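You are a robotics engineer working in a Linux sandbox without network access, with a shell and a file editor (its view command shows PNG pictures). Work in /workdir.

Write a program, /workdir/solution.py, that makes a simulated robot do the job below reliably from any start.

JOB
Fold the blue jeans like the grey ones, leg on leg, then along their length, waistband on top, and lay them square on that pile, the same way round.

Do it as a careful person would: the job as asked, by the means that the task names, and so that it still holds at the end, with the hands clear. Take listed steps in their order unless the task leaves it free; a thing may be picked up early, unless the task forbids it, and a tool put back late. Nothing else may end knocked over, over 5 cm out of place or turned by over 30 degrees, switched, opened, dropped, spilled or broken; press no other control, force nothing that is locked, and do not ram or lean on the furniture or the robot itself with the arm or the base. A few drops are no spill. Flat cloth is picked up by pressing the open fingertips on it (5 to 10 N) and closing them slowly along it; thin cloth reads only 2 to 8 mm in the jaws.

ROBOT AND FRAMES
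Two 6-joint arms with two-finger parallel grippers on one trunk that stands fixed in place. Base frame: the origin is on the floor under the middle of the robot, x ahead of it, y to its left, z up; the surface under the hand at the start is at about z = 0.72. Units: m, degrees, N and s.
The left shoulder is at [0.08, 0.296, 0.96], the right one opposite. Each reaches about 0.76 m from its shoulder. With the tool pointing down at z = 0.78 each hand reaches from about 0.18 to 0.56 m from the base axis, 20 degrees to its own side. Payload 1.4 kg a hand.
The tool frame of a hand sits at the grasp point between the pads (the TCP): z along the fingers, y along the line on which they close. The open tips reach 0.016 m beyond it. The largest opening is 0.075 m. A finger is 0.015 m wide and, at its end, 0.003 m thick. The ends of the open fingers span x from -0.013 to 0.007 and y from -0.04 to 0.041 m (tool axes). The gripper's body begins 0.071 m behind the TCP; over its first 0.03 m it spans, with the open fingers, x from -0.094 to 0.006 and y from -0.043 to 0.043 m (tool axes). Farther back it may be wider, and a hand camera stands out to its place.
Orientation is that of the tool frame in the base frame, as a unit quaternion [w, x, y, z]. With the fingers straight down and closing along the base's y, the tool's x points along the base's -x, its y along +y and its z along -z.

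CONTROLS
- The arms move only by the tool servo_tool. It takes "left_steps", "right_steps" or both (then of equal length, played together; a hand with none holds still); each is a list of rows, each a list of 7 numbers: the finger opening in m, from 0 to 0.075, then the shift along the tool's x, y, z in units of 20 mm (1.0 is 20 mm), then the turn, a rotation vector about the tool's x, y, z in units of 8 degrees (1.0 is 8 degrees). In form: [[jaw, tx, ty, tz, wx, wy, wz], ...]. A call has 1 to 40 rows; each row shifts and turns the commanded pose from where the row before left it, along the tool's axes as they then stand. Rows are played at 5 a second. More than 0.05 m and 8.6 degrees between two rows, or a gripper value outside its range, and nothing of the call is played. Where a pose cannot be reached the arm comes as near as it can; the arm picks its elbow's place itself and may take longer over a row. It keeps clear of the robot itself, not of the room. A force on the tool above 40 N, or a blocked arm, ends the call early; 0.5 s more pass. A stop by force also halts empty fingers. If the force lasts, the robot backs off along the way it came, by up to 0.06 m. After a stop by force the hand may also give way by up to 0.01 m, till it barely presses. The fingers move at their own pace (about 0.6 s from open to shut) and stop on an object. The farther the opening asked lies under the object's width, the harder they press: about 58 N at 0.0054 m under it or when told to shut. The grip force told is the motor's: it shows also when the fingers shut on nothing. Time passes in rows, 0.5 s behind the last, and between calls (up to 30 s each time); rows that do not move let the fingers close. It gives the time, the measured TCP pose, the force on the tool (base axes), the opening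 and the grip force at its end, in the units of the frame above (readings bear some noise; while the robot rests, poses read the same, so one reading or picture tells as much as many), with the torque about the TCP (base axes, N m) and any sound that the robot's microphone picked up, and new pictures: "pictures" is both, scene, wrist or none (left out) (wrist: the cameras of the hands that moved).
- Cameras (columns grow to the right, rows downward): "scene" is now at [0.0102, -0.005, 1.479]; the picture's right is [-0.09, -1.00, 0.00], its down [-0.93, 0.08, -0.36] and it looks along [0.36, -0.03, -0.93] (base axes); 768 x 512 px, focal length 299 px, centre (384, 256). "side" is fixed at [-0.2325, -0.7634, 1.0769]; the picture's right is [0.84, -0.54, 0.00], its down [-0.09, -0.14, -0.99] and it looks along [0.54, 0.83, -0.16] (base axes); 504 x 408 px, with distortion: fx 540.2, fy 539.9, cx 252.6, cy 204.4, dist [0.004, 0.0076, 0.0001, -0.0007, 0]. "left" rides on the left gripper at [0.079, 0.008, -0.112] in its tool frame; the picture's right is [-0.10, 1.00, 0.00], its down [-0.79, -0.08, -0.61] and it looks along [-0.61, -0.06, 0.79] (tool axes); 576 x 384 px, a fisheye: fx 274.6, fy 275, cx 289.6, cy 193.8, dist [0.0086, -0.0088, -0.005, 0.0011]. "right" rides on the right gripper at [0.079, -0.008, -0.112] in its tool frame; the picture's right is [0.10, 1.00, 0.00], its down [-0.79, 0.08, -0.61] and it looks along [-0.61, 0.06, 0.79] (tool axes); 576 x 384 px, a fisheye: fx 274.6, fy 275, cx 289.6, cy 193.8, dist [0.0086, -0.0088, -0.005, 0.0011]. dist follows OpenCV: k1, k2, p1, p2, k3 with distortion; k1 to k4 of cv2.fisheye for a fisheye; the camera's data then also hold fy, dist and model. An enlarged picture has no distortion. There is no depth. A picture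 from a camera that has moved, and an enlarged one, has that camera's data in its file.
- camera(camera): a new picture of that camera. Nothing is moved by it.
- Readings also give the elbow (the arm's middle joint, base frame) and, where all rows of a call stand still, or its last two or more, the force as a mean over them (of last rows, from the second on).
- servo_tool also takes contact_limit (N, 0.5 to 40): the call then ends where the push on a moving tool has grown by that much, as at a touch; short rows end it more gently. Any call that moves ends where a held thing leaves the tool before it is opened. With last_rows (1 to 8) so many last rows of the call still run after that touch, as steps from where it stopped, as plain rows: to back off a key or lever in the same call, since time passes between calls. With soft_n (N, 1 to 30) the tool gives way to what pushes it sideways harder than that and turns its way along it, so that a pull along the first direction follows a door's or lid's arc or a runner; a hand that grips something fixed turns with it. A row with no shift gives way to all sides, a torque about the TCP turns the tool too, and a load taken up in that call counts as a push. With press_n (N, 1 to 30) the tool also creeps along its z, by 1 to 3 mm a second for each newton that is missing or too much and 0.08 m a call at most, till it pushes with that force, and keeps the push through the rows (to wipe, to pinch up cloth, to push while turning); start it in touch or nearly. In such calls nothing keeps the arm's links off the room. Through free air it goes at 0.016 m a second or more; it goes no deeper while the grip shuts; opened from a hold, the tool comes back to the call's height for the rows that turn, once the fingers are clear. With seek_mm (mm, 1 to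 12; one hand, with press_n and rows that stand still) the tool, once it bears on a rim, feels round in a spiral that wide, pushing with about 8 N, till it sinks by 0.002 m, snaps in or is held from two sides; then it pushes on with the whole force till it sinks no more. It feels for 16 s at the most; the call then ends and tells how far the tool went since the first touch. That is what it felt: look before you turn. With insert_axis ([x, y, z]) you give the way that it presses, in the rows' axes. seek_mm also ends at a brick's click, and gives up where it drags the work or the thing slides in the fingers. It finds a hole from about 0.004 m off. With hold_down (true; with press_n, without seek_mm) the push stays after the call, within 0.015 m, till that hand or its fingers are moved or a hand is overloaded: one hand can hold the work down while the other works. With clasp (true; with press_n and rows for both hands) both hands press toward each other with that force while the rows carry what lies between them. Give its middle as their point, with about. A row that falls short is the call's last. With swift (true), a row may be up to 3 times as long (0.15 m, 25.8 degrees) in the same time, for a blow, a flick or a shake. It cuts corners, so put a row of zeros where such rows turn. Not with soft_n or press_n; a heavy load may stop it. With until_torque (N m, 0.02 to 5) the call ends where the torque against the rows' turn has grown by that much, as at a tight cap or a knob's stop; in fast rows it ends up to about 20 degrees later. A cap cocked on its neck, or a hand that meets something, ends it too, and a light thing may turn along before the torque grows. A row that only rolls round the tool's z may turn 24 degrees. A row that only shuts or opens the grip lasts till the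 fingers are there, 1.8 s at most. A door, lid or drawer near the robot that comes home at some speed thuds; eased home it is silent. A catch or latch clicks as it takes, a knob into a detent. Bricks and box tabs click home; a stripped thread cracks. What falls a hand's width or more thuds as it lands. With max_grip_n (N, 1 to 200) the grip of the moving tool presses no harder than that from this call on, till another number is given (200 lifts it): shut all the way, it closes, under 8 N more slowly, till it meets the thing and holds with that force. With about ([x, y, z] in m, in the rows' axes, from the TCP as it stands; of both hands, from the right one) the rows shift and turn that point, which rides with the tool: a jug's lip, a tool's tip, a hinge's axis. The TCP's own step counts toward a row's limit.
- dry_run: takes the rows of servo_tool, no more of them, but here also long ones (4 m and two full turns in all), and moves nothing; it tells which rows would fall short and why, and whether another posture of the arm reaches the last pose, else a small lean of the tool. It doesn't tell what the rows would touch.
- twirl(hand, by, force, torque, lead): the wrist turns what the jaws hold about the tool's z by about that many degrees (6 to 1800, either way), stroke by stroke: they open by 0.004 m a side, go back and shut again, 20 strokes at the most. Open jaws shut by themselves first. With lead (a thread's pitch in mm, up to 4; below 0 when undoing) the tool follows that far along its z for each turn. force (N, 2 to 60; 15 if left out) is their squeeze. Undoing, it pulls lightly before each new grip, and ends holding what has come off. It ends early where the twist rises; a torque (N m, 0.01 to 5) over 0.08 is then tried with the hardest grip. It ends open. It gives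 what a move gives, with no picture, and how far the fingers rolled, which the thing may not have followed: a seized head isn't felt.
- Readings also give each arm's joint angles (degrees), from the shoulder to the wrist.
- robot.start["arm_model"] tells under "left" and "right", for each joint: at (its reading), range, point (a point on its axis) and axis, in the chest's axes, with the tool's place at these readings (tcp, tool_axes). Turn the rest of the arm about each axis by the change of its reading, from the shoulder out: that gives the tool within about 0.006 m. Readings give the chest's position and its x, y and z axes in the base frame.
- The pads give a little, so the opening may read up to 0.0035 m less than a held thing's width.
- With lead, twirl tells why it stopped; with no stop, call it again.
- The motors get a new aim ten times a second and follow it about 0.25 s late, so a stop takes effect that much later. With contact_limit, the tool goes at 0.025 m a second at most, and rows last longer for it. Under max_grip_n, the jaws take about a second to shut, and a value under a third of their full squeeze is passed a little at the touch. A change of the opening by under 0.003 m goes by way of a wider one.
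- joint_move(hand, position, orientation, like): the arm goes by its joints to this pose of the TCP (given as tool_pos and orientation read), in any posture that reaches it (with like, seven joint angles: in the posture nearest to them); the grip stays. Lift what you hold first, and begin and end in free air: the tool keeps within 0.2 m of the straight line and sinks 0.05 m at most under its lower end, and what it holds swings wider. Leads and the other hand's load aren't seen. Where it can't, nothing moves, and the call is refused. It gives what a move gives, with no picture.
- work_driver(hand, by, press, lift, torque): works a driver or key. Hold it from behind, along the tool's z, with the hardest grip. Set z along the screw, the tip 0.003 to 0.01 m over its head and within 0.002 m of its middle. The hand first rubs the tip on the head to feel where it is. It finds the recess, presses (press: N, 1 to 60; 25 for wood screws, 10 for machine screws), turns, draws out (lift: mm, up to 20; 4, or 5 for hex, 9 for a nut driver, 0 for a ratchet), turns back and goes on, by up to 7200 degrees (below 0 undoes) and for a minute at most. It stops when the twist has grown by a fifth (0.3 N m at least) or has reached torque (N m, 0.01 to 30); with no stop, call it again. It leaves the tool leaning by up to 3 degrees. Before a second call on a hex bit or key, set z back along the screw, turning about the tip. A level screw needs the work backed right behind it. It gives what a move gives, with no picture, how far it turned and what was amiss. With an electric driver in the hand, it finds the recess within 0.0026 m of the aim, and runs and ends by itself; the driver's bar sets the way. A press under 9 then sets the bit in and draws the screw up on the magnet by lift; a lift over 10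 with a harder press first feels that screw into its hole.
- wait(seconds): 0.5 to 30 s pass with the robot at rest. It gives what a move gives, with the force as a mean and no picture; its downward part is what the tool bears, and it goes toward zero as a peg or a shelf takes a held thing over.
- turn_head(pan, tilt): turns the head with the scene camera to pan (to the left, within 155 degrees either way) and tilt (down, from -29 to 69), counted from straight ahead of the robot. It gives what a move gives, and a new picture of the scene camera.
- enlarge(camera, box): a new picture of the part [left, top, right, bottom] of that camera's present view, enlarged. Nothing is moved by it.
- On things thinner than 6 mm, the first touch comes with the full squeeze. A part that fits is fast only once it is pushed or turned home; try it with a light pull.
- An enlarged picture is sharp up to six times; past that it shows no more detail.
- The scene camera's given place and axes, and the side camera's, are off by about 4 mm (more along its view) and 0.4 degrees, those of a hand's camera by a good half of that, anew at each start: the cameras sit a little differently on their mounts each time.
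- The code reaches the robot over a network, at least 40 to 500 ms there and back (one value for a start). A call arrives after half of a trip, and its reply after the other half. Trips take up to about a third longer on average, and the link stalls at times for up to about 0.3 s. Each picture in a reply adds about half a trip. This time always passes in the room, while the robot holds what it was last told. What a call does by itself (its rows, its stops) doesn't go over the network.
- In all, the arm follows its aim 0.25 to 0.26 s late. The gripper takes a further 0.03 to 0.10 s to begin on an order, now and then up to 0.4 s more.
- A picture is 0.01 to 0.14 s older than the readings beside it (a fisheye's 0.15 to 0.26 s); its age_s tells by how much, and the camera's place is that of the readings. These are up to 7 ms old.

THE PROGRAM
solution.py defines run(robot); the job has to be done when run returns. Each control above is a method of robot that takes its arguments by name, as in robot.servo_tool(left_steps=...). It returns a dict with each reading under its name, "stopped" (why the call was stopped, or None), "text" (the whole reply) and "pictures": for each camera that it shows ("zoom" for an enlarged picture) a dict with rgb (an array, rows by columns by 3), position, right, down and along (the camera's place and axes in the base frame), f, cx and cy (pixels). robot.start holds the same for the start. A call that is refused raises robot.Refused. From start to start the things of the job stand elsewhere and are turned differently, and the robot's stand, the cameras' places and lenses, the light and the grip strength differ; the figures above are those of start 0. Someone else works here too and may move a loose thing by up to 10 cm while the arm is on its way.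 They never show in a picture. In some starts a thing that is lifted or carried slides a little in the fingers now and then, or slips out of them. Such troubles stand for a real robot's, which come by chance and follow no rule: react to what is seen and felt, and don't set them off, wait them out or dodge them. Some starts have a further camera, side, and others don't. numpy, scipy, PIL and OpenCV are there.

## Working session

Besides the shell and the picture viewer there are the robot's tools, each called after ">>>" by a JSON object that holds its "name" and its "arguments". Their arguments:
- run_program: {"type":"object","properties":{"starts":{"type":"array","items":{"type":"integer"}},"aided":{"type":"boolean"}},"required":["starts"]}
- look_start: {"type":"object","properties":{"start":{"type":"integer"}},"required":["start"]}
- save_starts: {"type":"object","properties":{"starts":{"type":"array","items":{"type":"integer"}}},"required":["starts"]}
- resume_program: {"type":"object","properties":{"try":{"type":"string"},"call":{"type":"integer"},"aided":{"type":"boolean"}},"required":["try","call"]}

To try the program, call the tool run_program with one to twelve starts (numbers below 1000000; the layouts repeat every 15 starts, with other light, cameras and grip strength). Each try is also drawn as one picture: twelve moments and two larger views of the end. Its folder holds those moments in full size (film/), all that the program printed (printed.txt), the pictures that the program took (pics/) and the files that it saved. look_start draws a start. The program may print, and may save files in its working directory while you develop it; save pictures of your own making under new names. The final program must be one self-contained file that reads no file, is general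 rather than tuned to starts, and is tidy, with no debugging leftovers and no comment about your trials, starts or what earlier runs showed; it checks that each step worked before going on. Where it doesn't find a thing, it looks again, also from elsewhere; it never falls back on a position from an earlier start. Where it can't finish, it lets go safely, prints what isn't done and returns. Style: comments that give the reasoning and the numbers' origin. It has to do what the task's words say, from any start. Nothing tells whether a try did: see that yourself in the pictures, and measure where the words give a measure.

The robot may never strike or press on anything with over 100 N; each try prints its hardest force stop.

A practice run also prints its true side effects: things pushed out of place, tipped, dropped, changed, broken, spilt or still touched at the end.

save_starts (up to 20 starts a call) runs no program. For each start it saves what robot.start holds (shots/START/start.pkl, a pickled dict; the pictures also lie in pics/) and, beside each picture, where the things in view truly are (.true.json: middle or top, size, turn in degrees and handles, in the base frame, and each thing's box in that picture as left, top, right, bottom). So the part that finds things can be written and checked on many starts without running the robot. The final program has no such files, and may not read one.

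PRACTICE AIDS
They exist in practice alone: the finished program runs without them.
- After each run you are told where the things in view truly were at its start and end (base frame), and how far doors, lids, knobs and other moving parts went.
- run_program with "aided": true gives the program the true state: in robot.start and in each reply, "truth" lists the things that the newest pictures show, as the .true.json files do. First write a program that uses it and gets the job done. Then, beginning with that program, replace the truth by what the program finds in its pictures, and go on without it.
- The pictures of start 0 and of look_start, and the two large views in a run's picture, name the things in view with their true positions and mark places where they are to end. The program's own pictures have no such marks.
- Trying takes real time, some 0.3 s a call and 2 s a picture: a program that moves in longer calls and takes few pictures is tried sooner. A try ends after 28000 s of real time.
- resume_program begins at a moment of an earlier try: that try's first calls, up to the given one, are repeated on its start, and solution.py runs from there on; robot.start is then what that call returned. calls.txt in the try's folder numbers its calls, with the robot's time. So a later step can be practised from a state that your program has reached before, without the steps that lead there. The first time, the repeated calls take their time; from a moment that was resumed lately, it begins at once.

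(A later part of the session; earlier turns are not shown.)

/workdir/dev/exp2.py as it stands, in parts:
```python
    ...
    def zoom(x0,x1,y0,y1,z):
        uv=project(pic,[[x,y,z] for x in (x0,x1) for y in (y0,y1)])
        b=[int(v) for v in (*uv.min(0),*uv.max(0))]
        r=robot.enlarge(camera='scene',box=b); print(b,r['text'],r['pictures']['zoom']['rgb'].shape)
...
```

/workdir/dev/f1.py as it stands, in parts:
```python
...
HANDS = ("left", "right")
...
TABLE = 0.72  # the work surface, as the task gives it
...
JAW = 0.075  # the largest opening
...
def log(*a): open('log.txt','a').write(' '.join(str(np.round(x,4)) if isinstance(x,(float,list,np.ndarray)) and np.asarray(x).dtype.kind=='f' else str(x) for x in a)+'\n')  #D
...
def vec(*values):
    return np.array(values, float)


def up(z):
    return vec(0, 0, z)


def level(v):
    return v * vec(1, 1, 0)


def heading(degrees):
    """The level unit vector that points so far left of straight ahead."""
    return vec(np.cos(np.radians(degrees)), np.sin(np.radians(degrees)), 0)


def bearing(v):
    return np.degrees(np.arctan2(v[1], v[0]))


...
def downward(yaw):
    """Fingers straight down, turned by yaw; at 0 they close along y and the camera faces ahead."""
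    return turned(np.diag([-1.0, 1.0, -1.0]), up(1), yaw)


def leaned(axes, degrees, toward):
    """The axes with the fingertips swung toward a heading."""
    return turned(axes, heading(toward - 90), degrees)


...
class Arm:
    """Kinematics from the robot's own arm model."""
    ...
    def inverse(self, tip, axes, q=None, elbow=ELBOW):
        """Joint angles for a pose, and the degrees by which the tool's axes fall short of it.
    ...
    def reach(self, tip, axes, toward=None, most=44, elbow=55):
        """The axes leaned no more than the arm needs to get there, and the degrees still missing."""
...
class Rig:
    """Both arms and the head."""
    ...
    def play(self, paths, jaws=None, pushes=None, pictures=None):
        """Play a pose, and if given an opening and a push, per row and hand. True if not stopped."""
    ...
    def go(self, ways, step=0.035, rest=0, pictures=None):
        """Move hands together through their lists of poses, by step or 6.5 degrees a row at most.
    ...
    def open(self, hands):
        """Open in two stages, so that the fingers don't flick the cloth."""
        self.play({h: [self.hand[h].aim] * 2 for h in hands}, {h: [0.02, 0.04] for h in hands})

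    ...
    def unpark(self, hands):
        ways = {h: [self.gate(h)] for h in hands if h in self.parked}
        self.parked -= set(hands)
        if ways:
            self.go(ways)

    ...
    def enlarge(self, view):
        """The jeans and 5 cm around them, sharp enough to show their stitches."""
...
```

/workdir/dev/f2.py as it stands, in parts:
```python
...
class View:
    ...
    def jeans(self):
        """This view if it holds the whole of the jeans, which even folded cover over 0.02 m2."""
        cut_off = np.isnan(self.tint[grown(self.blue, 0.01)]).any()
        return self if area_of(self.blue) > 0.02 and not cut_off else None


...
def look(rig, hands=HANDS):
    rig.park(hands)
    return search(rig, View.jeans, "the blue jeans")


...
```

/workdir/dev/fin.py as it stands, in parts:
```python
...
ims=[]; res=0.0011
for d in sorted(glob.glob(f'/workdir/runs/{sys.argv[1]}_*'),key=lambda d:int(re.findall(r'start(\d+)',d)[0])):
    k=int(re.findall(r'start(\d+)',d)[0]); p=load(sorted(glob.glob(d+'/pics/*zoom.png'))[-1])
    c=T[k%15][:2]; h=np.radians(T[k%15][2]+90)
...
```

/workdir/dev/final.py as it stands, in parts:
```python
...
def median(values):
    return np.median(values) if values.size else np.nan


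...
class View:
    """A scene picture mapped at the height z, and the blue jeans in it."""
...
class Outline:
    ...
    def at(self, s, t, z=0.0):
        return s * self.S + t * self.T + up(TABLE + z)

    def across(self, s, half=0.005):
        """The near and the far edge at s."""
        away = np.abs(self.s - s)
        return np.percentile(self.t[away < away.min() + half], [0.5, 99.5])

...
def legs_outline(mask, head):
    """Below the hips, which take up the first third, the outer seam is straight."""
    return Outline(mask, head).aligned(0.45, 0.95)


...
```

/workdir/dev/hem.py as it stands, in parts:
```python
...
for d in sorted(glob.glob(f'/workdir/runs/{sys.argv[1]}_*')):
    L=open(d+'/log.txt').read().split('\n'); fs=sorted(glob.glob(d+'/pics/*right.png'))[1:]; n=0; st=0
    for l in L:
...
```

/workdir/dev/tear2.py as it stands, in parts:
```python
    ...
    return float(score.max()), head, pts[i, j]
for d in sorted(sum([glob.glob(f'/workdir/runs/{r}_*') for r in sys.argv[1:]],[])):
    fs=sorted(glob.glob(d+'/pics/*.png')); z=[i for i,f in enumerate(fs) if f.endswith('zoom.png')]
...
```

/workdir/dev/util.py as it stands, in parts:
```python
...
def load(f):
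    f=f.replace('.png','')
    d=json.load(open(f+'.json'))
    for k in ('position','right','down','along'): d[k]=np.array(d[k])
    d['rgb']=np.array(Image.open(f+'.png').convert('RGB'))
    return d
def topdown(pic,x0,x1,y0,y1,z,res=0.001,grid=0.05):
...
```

View /workdir/pics/m.png

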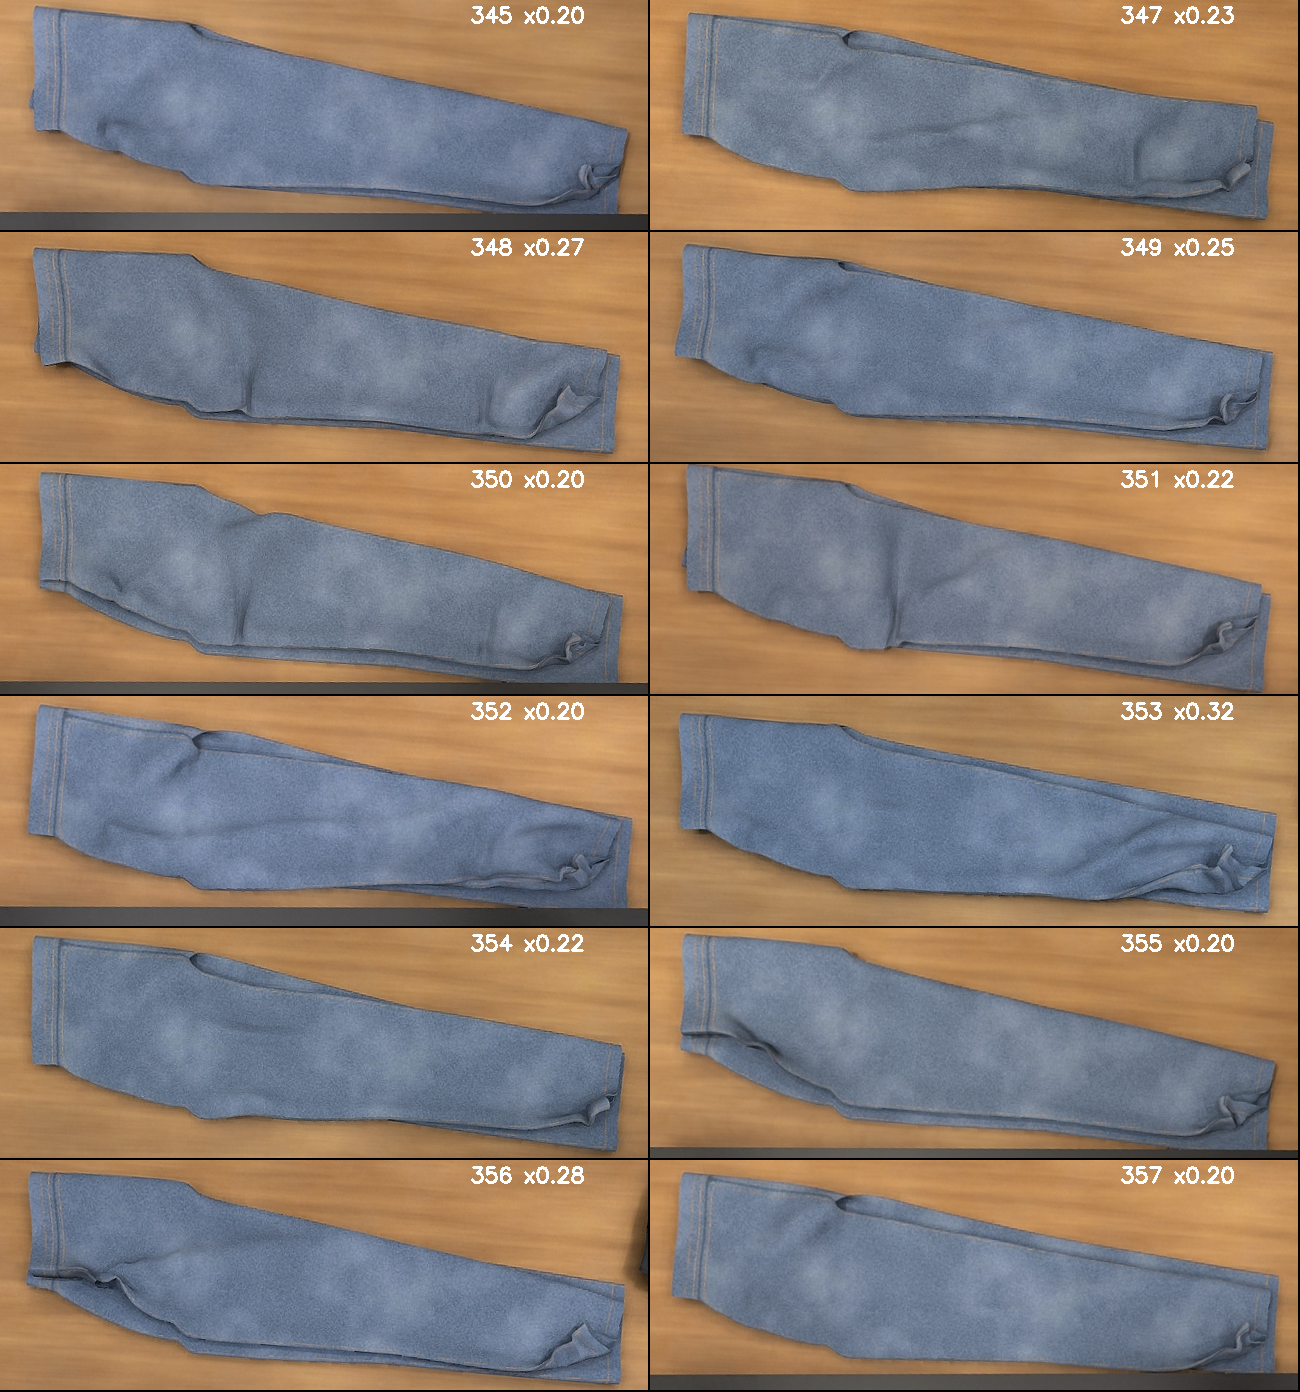

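```bash
cd /workdir/dev; cat util.py | head -40; cat > hemc.py <<'E'
# hemc.py run [idx]: the hem end in the zoom after step 1
from util import *
import sys,re
import final as F
ims=[]; res=0.0006
for d in sorted(glob.glob(f'/workdir/runs/{sys.argv[1]}_*'),key=lambda d:int(re.findall(r'start(\d+)',d)[0])):
  for idx in sys.argv[2:]:
    k=int(re.findall(r'start(\d+)',d)[0]); p=load(sorted(glob.glob(d+'/pics/*zoom.png'))[int(idx)]); z=0.726
    o=F.legs_outline(F.View(p).blue,-93); c=o.at(o.end-0.07,o.across(o.end-0.03).mean())
    a=topdown(p,c[0]-0.085,c[0]+0.085,c[1]-0.1,c[1]+0.1,z,res,grid=0)[:280,:330]
    a=np.clip(a*(125/np.median(a[a>0])),0,255).astype(np.uint8)
    cv2.putText(a,'%d'%k,(4,22),0,0.7,(255,255,255),2); ims.append(np.pad(a,((0,2),(0,2),(0,0))))
while len(ims)%4: ims.append(ims[0]*0)
Image.fromarray(np.vstack([np.hstack(ims[i:i+4]) for i in range(0,len(ims),4)])).save('/workdir/pics/m.png')
E
python3 hemc.py 047 -3; ls ../runs/047_start356/pics/*.png | xargs -n1 basename | tr '\n' ' '
```

```text
from base import *
import json,glob
from PIL import Image
np.set_printoptions(precision=4,suppress=True,linewidth=200)
def load(f):
    f=f.replace('.png','')
    d=json.load(open(f+'.json'))
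    for k in ('position','right','down','along'): d[k]=np.array(d[k])
    d['rgb']=np.array(Image.open(f+'.png').convert('RGB'))
    return d
def topdown(pic,x0,x1,y0,y1,z,res=0.001,grid=0.05):
    X,Y=np.meshgrid(np.arange(x1,x0,-res),np.arange(y1,y0,-res),indexing='ij')
    uv=project(pic,np.stack([X,Y,np.full_like(X,z)],-1)).astype(np.float32)-0.5
    im=cv2.remap(pic['rgb'],uv[...,0],uv[...,1],cv2.INTER_CUBIC)
    if grid:
        for x in np.arange(np.ceil(x0/grid)*grid,x1,grid):
            for y in np.arange(np.ceil(y0/grid)*grid,y1,grid):
                cv2.circle(im,(int(round((y1-y)/res)),int(round((x1-x)/res))),1,(255,255,0),-1)
        for x in np.arange(np.ceil(x0/0.1)*0.1,x1,0.1): cv2.putText(im,'%.1f'%x,(0,int((x1-x)/res)+4),0,0.4,(255,255,0))
        for y in np.arange(np.ceil(y0/0.1)*0.1,y1,0.1): cv2.putText(im,'%.1f'%y,(int((y1-y)/res)-12,12),0,0.4,(255,255,0))
    return im
000_left.png 000_right.png 000_scene.png 000_side.png 002_scene.png 003_scene.png 004_scene.png 008_left.png 008_right.png 010_left.png 010_right.png 014_scene.png 025_scene.png 026_zoom.png 027_scene.png 030_left.png 036_scene.png 039_right.png 042_right.png 051_scene.png 052_left.png 057_scene.png 058_zoom.png 059_scene.png 063_right.png 065_right.png 070_scene.png 071_scene.png 075_scene.png 076_zoom.png 
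```

View /workdir/pics/m.png

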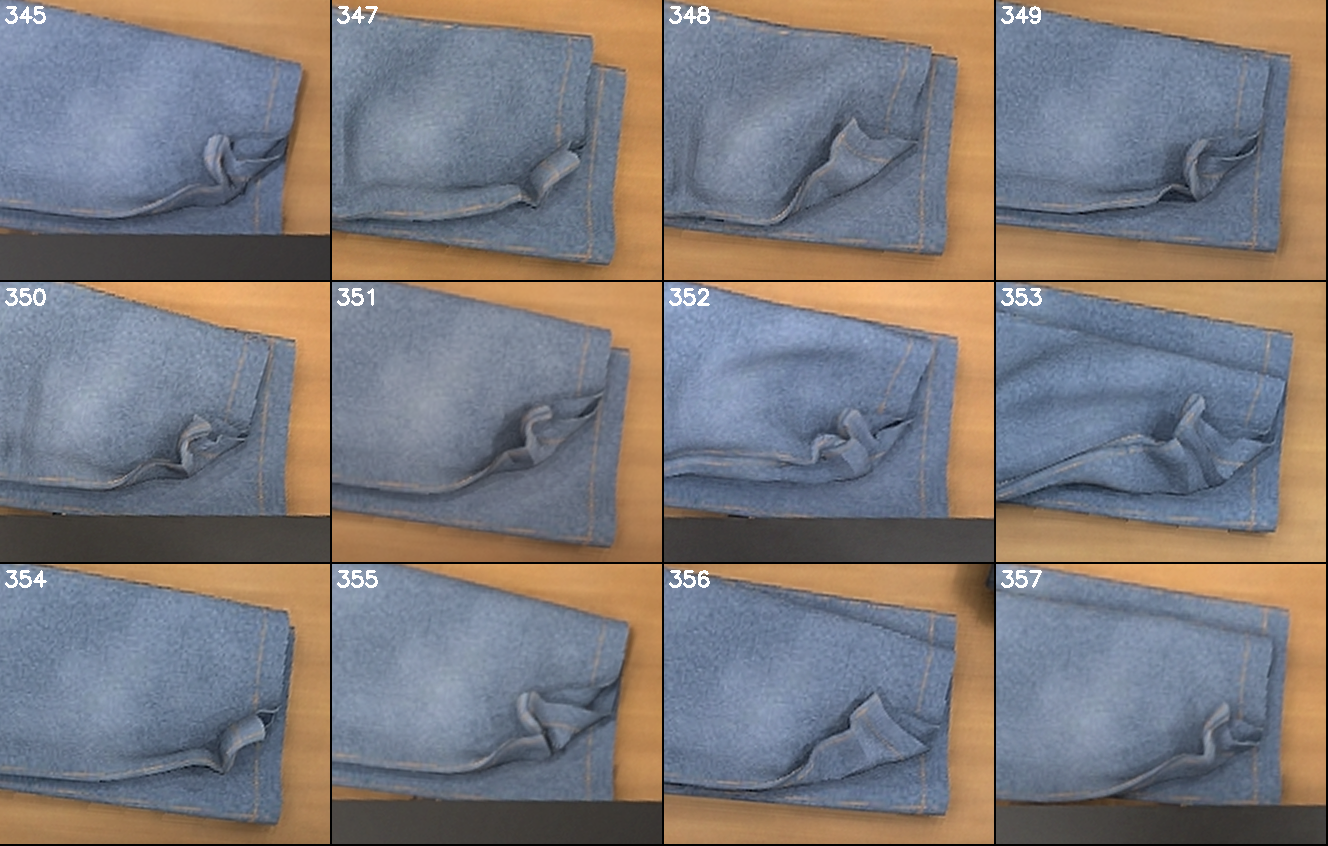

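```bash
cd /workdir/dev; python3 - <<'E'
import pickle,numpy as np,final as F
s=pickle.load(open('../shots/0/start.pkl','rb'))
print(s['arm_model']['right']['range'])
a=F.Arm(s,'right')
for tip in ((0.28,-0.30),(0.24,-0.33),(0.31,-0.48),(0.4,-0.26),(0.33,-0.19)):
  for yaw in (122,-58):
    t=F.vec(*tip,0.725); ax=F.leaned(F.downward(yaw),12,-148); r,m=a.reach(t,ax,90)
    print(tip,yaw,round(m),r[:,2].round(2),a.inverse(t,r)[0].round())
E
for k in 345 348 350 351 353 356; do echo $k $(grep enlarge ../runs/047_start$k/calls.txt | tr '\n' ';'); done; ls
```

```text
[[-148.0, 173.0], [-88.0, 118.0], [0.0, 0.0], [2.0, 175.0], [-88.0, 88.0], [2.0, 178.0], [-118.0, 118.0]]
(0.28, -0.3) 122 0 [-0.18 -0.11 -0.98] [  14.   25.  141.   26.   94. -108.]
(0.28, -0.3) -58 0 [-0.18 -0.11 -0.98] [ -4.  30. 131.  29.  97.  55.]
(0.24, -0.33) 122 0 [-0.3  -0.11 -0.95] [   7.   25.  144.   29.   94. -114.]
(0.24, -0.33) -58 0 [-0.3  -0.11 -0.95] [-10.  32. 132.  32.  99.  49.]
(0.31, -0.48) 122 33 [-0.18 -0.11 -0.98] [ -22.   34.  124.   28.  100. -111.]
(0.31, -0.48) -58 0 [-0.18 -0.11 -0.98] [-33.  41. 108.  35. 101.  26.]
(0.4, -0.26) 122 0 [-0.18 -0.11 -0.98] [  16.   43.  106.   43.   93. -106.]
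(0.4, -0.26) -58 0 [-0.18 -0.11 -0.98] [ 3. 48. 96. 47. 96. 62.]
(0.33, -0.19) 122 0 [-0.18 -0.11 -0.98] [ 31.  37. 117.  38.  90. -91.]
(0.33, -0.19) -58 0 [-0.18 -0.11 -0.98] [ 16.  39. 113.  39.  93.  74.]
345 28 55.6 s enlarge;56 118.9 s enlarge;75 178.7 s enlarge;
348 23 48.3 s enlarge;40 82.8 s enlarge;64 144.3 s enlarge;82 199.4 s enlarge;
350 30 63.3 s enlarge;47 99.2 s enlarge;71 165.7 s enlarge;89 219.2 s enlarge;
351 30 57.4 s enlarge;42 81.0 s enlarge;64 134.4 s enlarge;80 180.4 s enlarge;
353 33 71.0 s enlarge;39 89.7 s enlarge;61 148.5 s enlarge;77 199.4 s enlarge;
356 21 44.4 s enlarge;45 104.5 s enlarge;60 146.0 s enlarge;
ba.py
bak
bak46
bak47
base.py
bun.py
bun2.py
c1.py
c2.py
c3.py
c4.py
c5.py
casts.py
colors.py
e.py
ends.py
exp1.py
exp10.py
exp11.py
exp12.py
exp13.py
exp14.py
exp15.py
exp16.py
exp17.py
exp18.py
exp19.py
exp2.py
exp20.py
exp21.py
exp22.py
exp23.py
exp24.py
exp25.py
exp26.py
exp27.py
exp28.py
exp29.py
exp3.py
exp30.py
exp4.py
exp5.py
exp6.py
exp7.py
exp8.py
exp9.py
f1.py
f2.py
f3.py
f4.py
fake.py
fake2.py
fin.py
final.py
fitarm.py
fitarm2.py
fitarm3.py
grid.py
handcal.py
held.py
hem.py
hemc.py
hp.py
job.py
job_023.py
job_026.py
job_027.py
job_030.py
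job_032.py
job_035.py
job_old.py
key.py
kin.py
kin2.py
land.py
land2.py
last.py
lg.sh
log.txt
mf.sh
mk.sh
model.txt
mont.py
old_final.py
ov.py
pinchstat.py
reach.py
regress.py
resume.py
rig.py
see.py
see_032.py
see_035.py
seq.py
show.sh
stages.py
steps.py
strip.py
tband.py
tband2.py
tcast.py
tcast2.py
tcorner.py
tcorner2.py
td.py
tear.py
tear2.py
tedge.py
tedge2.py
tedge3.py
template.npy
tfinal.py
tflap.py
tfold.py
tilt.pkl
tilt.py
tl.py
tlay.py
tmis.py
tpile.py
tprobe.py
tseam.py
tseam2.py
tseam3.py
tsee.py
two.py
util.py
vdef.txt
wc.py
wg.py
wl.py
wp.py
wr.py
wst.py
x1.py
x2.py
```

View /workdir/runs/047_start356/pics/000_side.png

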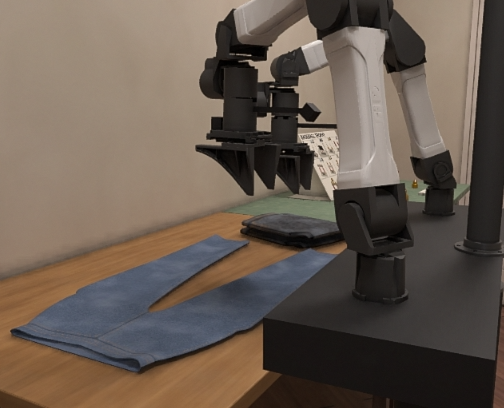

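```bash
cd /workdir/dev; cat resume.py; echo ------; cat x2.py | head -60
```

```text
START0={'stopped': None, 'time': 0.0, 'left_tool_pos': [0.3442, 0.2774, 0.9312], 'left_orientation': [0.002, 0.003, 1.0, 0.002], 'left_force': [-0.4, 1.2, 0.4], 'left_ft_torque': [0.0, -0.01, -0.01], 'left_gripper_width': 0.0751, 'left_grip_force': 0.0, 'left_joint angles': [4.1, 13.1, 0.0, 100.9, 65.7, 90.2, 3.8], 'left_elbow': [0.1385, 0.2939, 1.217], 'right_tool_pos': [0.2694, -0.0283, 0.9323], 'right_orientation': [0.001, -0.009, 1.0, -0.002], 'right_force': [0.7, -0.8, 0.8], 'right_ft_torque': [-0.03, 0.03, -0.02], 'right_gripper_width': 0.075, 'right_grip_force': 0.1, 'right_joint angles': [47.1, 22.7, 0.0, 88.1, 69.3, 90.2, 46.1], 'right_elbow': [0.1426, -0.2097, 1.2047], 'chest position': [0.0002, 0.0, 0.9599], 'chest axes': [[1.0, 0.0, 0.0], [0.0, 1.0, 0.0], [0.0, 0.0, 1.0]], 'head pan, tilt': [-15.9, 67.6], 'arm_model': {'left': {'at': [4.11, 13.15, 0.0, 100.93, 65.7, 90.25, 3.79], 'range': [[-148.0, 173.0], [-88.0, 118.0], [0.0, 0.0], [2.0, 175.0], [-88.0, 88.0], [2.0, 178.0], [-118.0, 118.0]], 'point': [[0.06, 0.3, -0.0409], [0.0799, 0.2985, 0.0], [0.0799, 0.2985, 0.0], [0.1398, 0.2942, 0.2571], [0.3874, 0.2764, 0.2119], [0.427, 0.2736, 0.138], [0.3878, 0.2766, 0.1026]], 'axis': [[0.0, 0.0, -1.0], [0.0717, 0.9974, 0.0], [0.0, 0.0, 0.0], [0.0717, 0.9974, 0.0], [0.0717, 0.9974, 0.0], [0.9974, -0.0717, 0.0037], [-0.004, -0.004, 1.0]], 'slides': [False, False, False, False, False, False, False], 'tcp': [0.3443, 0.2773, -0.0286], 'tool_axes': [[-1.0, 0.0057, -0.004], [0.0057, 1.0, 0.004], [0.004, 0.004, -1.0]]}, 'right': {'at': [47.14, 22.72, 0.0, 88.06, 69.27, 90.18, 46.1], 'range': [[-148.0, 173.0], [-88.0, 118.0], [0.0, 0.0], [2.0, 175.0], [-88.0, 88.0], [2.0, 178.0], [-118.0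, 118.0]], 'point': [[0.06, -0.3, -0.0409], [0.0736, -0.2853, 0.0], [0.0736, -0.2853, 0.0], [0.1429, -0.2106, 0.2435], [0.3132, -0.027, 0.2127], [0.3401, 0.0018, 0.1386], [0.3133, -0.0272, 0.1034]], 'axis': [[0.0, 0.0, 1.0], [-0.7331, 0.6802, 0.0], [0.0, 0.0, 0.0], [-0.7331, 0.6802, 0.0], [-0.7331, 0.6802, 0.0], [-0.6802, -0.7331, 0.001], [0.0017, -0.0029, -1.0]], 'slides': [False, False, False, False, False, False, False], 'tcp': [0.2695, -0.0284, -0.0277], 'tool_axes': [[-0.9998, -0.0182, -0.0016], [-0.0181, 0.9998, -0.003], [0.0017, -0.0029, -1.0]]}}}
class Null:
    def __init__(s): s.start=START0
    def servo_tool(s,**k): return dict(START0,stopped=None,text='')
def resumed(robot):
    g=Rig(Null()); g.go(**{h:(P(0.4,0.2*SIDE[h],0.8),tool_axes()) for h in HANDS},tag=''); g.park(); g.robot=robot
    g.last=robot.wait(seconds=0.5); g.report('resume'); return g
------

def spread_out(rig, edges, way, push=4):
    paths, jaws, count = {}, {}, 7
    for h, (edge, inside) in edges.items():
        start = level(edge - way * (inside + 0.05)) + up(TABLE + 0.005)
        axes = downward(bearing(-way) - 90 * SIDE[h])
        axes = rig.arm[h].reach(start + way * 0.04, axes, -90 * SIDE[h])[0]
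        jaws[h] = [0.03] * 5 + list(np.linspace(0.03, JAW, count + 1)) + [JAW] * 4
        heights = [0.025, 0.012, 0.004] + [0] * (count + 4) + [0.008, 0.025, 0.045]
        paths[h] = [(start + way * jaw / 2 + up(z), axes) for jaw, z in zip(jaws[h], heights)]
        rig.hand[h].jaw = 0.03
    rig.unpark(edges)
    rig.go({h: [(path[0][0] + up(0.02), path[0][1])] for h, path in paths.items()})
    rig.play({h:p[:6] for h,p in paths.items()}, {h:p[:6] for h,p in jaws.items()}, {h: [0, 0, 0, push/2] + [push] * 2 for h in edges},pictures='wrist')
    log('F',rig.reply['left_force'],rig.reply['left_ft_torque'])
    rig.play({h:p[6:-3] for h,p in paths.items()}, {h:p[6:-3] for h,p in jaws.items()}, {h: [push] * 20 for h in edges},pictures='wrist')
    rig.play({h:p[-3:] for h,p in paths.items()})

def run(robot):
    robot.start['arm_model']=MODEL
    rig=Rig(robot); rig.parked=set(HANDS)
    head=-94
    for i in range(3):
        view=look(rig); jeans=legs_outline(view.blue,head); z=rig.enlarge(view)
        log('strip', jeans.length, jeans.area, jeans.head, [np.ptp(jeans.across(jeans.start+s)) for s in (0.03,0.1,0.2,0.3,0.45,0.68)])
        near,far=jeans.across(jeans.start+0.06)
        L=stitching(z,jeans.at(jeans.start+0.06,near,0.012),heading(jeans.head+35),jeans.T,far-near)
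        log('corner',L.max(),L.argmax(),far-near)
        edge,inside=outer_seam(z,jeans,0.27,0.14)
        if i==2: break
        if L.max()>0.045 and L.argmax()>60:
            n2,f2=jeans.across(jeans.start+0.07)
            stroke_out(rig,{'left':(jeans.at(jeans.start+0.07,n2),min(near-n2+L.argmax()*0.001+0.02,f2-n2-0.025))},-jeans.T)
        elif inside>0.06: stroke_out(rig,{'left':(edge,inside)},-jeans.T)
        elif inside>0.025: spread_out(rig,{'left':(jeans.at(jeans.start+0.17,jeans.across(jeans.start+0.17)[0]),inside)},-jeans.T)
        else: break
```

```bash
cd /workdir/dev; head -c 200 model.txt; echo; cat > x3.py <<'E'


def stroke_hem(rig, jeans, stroke=0.115, ang=35, roll=12, stop=0.02, push=3):
    h="right"; way = heading(jeans.head - 90 + ang); count=6
    corner = jeans.at(jeans.end, jeans.across(jeans.end - 0.02)[0])
    slant = way * np.cos(np.radians(roll)) + up(np.sin(np.radians(roll)))
    start = level(corner - way * stroke) + up(TABLE + 0.005)
    axes = leaned(downward(bearing(-way) - 90), roll, bearing(way))
    axes = rig.arm[h].reach(start + way * 0.05, axes, 90)[0]
    widest, further = JAW, max(0, stroke - JAW - stop)
    jaws = [0.005] * 4 + list(np.linspace(0.005, widest, count + 1)) + [widest] * 5
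    heights = [0.025, 0.012, 0.004] + [0] * (count + 3) + [0.006, 0.008, 0.025, 0.045]
    shares = [0] * (count + 6) + [0.3, 0.8, 1, 1]
    path = [(start + slant * jaw / 2 + way * further * share + up(z), axes) for jaw, z, share in zip(jaws, heights, shares)]
    rig.hand[h].jaw = 0.005
    rig.unpark([h])
    rig.go({h: [(path[0][0] + up(0.02), path[0][1])]})
    P=[0, 0, 0, push/2] + [push] * (count + 2) + [0] * 4
    for a,b in ((0,5),(5,12),(12,16)):
        rig.play({h:path[a:b]}, {h:jaws[a:b]}, {h:P[a:b]},pictures='wrist')
        log('F',rig.reply['right_force'],rig.tip(h)-path[b-1][0])

_run=run
def run(robot):
    if robot.start['time']==0: return _run(robot)
    robot.start['arm_model']=MODEL
    rig=Rig(robot); rig.parked=set(HANDS)
    for i in range(3):
        view=look(rig); jeans=legs_outline(view.blue,-94); z=rig.enlarge(view)
        if i<2: stroke_hem(rig,jeans)
E
cat > mx.sh <<'E'
cd /workdir/dev; cat f1.py f2.py f3.py f4.py > final.py; (cat final.py; echo; cat model.txt; cat $1) > ../solution.py; python3 -m py_compile ../solution.py
E
bash mx.sh x3.py; python3 -c "
import sys; sys.path.insert(0,'..'); import solution; print(solution.MODEL.keys())"
```

```text
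MODEL={'left': {'at': [4.11, 13.15, 0.0, 100.93, 65.7, 90.25, 3.79], 'range': [[-148.0, 173.0], [-88.0, 118.0], [0.0, 0.0], [2.0, 175.0], [-88.0, 88.0], [2.0, 178.0], [-118.0, 118.0]], 'point': [[0.06
dict_keys(['left', 'right'])
```

>>> {"name": "resume_program", "arguments": {"try": "047_start345", "call": 26}}

```text
start 345: the program ran to its end; ended at 86 s after 19 calls; force stops 0; side effects: none; picture: runs/048_start345/film.png
truly, at the start (base frame, m): blue jeans middle [0.417, 0.023, 0.724]
truly, at the end (base frame, m): blue jeans middle [0.3, 0.028, 0.727]; folded grey jeans middle [0.358, -0.507, 0.76], turned -88.0 degrees; folded grey jeans middle [0.366, -0.505, 0.733], turned -91.0 degrees; gold baseball topper middle [0.191, -0.952, 0.763], turned 45.0 degrees
```

>>> {"name": "resume_program", "arguments": {"try": "047_start356", "call": 19}}

```text
start 356: the program ran to its end; ended at 77 s after 19 calls; force stops 0; side effects: none; picture: runs/049_start356/film.png
truly, at the start (base frame, m): blue jeans middle [0.487, 0.023, 0.724]; folded grey jeans middle [0.466, -0.465, 0.76], turned -111.0 degrees; folded grey jeans middle [0.473, -0.467, 0.733], turned -114.0 degrees
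truly, at the end (base frame, m): blue jeans middle [0.378, 0.031, 0.727]; folded grey jeans middle [0.466, -0.465, 0.76], turned -111.0 degrees
```

>>> {"name": "resume_program", "arguments": {"try": "047_start351", "call": 40}}

```text
start 351: the program ran to its end; ended at 108 s after 19 calls; force stops 0; side effects: none; picture: runs/050_start351/film.png
truly, at the start (base frame, m): blue jeans middle [0.452, -0.012, 0.724]
truly, at the end (base frame, m): blue jeans middle [0.338, -0.006, 0.726]; folded grey jeans middle [0.413, -0.549, 0.76], turned -87.0 degrees; folded grey jeans middle [0.421, -0.548, 0.733], turned -89.0 degrees
```

>>> {"name": "resume_program", "arguments": {"try": "047_start353", "call": 37}}

```text
start 353: the program ran to its end; ended at 123 s after 19 calls; force stops 0; side effects: none; picture: runs/051_start353/film.png
truly, at the start (base frame, m): blue jeans middle [0.523, 0.059, 0.724]
truly, at the end (base frame, m): blue jeans middle [0.408, 0.07, 0.727]; gold baseball topper middle [0.297, -0.917, 0.763], turned 45.0 degrees
```

```bash
cd /workdir/dev; cat > hemx.py <<'E'
# hemx.py runs... : per try one row: hem end in every zoom, then right wrist pictures
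from util import *
import sys,re
import final as F
rows=[]; res=0.0007
W=int(sys.argv[1])
for d in sorted(sum([glob.glob(f'/workdir/runs/{r}_*') for r in sys.argv[2:]],[])):
  ims=[]
  for f in sorted(glob.glob(d+'/pics/*zoom.png')):
    p=load(f); z=0.726
    o=F.legs_outline(F.View(p).blue,-93); c=o.at(o.end-0.07,o.across(o.end-0.03).mean())
    a=topdown(p,c[0]-0.09,c[0]+0.08,c[1]-0.1,c[1]+0.1,z,res,grid=0)[:240,:280]
    a=np.clip(a*(125/np.median(a[a>0])),0,255).astype(np.uint8)
    cv2.putText(a,d[-3:],(4,22),0,0.7,(255,255,255),2); ims.append(np.pad(a,((0,2),(0,2),(0,0))))
  for f in [f for f in sorted(glob.glob(d+'/pics/*right.png')) if '000_' not in f][:W]:
    ims.append(np.pad(load(f)['rgb'][30:270,130:450],((0,2),(0,2),(0,0))))
  rows.append(np.hstack(ims))
w=max(r.shape[1] for r in rows)
Image.fromarray(np.vstack([np.pad(r,((0,0),(0,w-r.shape[1]),(0,0))) for r in rows])).save('/workdir/pics/m.png')
E
python3 hemx.py 3 048 049 050 051; cat ../runs/048*/log.txt ../runs/051*/log.txt
```

```text
F [ 0.6 -2.1  3.5] [-0.0121  0.0049  0.0047]
F [ 3.6  1.8 -1.5] [-0.0051  0.0049  0.0062]
F [ 0.3  1.  -2.6] [0.0008 0.004  0.0076]
F [-0.4 -1.3  3.6] [-0.0141  0.0044  0.0049]
F [ 4.2  1.2 -2.1] [-0.0053  0.0065  0.0063]
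F [ 0.4  0.7 -1.5] [0.0012 0.0048 0.0092]
F [1.2 0.1 2.7] [-0.0033  0.0092  0.0066]
F [ 4.8  2.3 -2.1] [-0.0028  0.008   0.0053]
F [-1.1  0.5 -2. ] [-0.0007  0.0065  0.0105]
F [ 1.1 -0.1  2.6] [-0.004   0.0083  0.0055]
F [ 5.6  1.6 -1.9] [-0.004   0.0072  0.0045]
F [-0.5  2.3 -1.8] [0.0004 0.0071 0.011 ]
```

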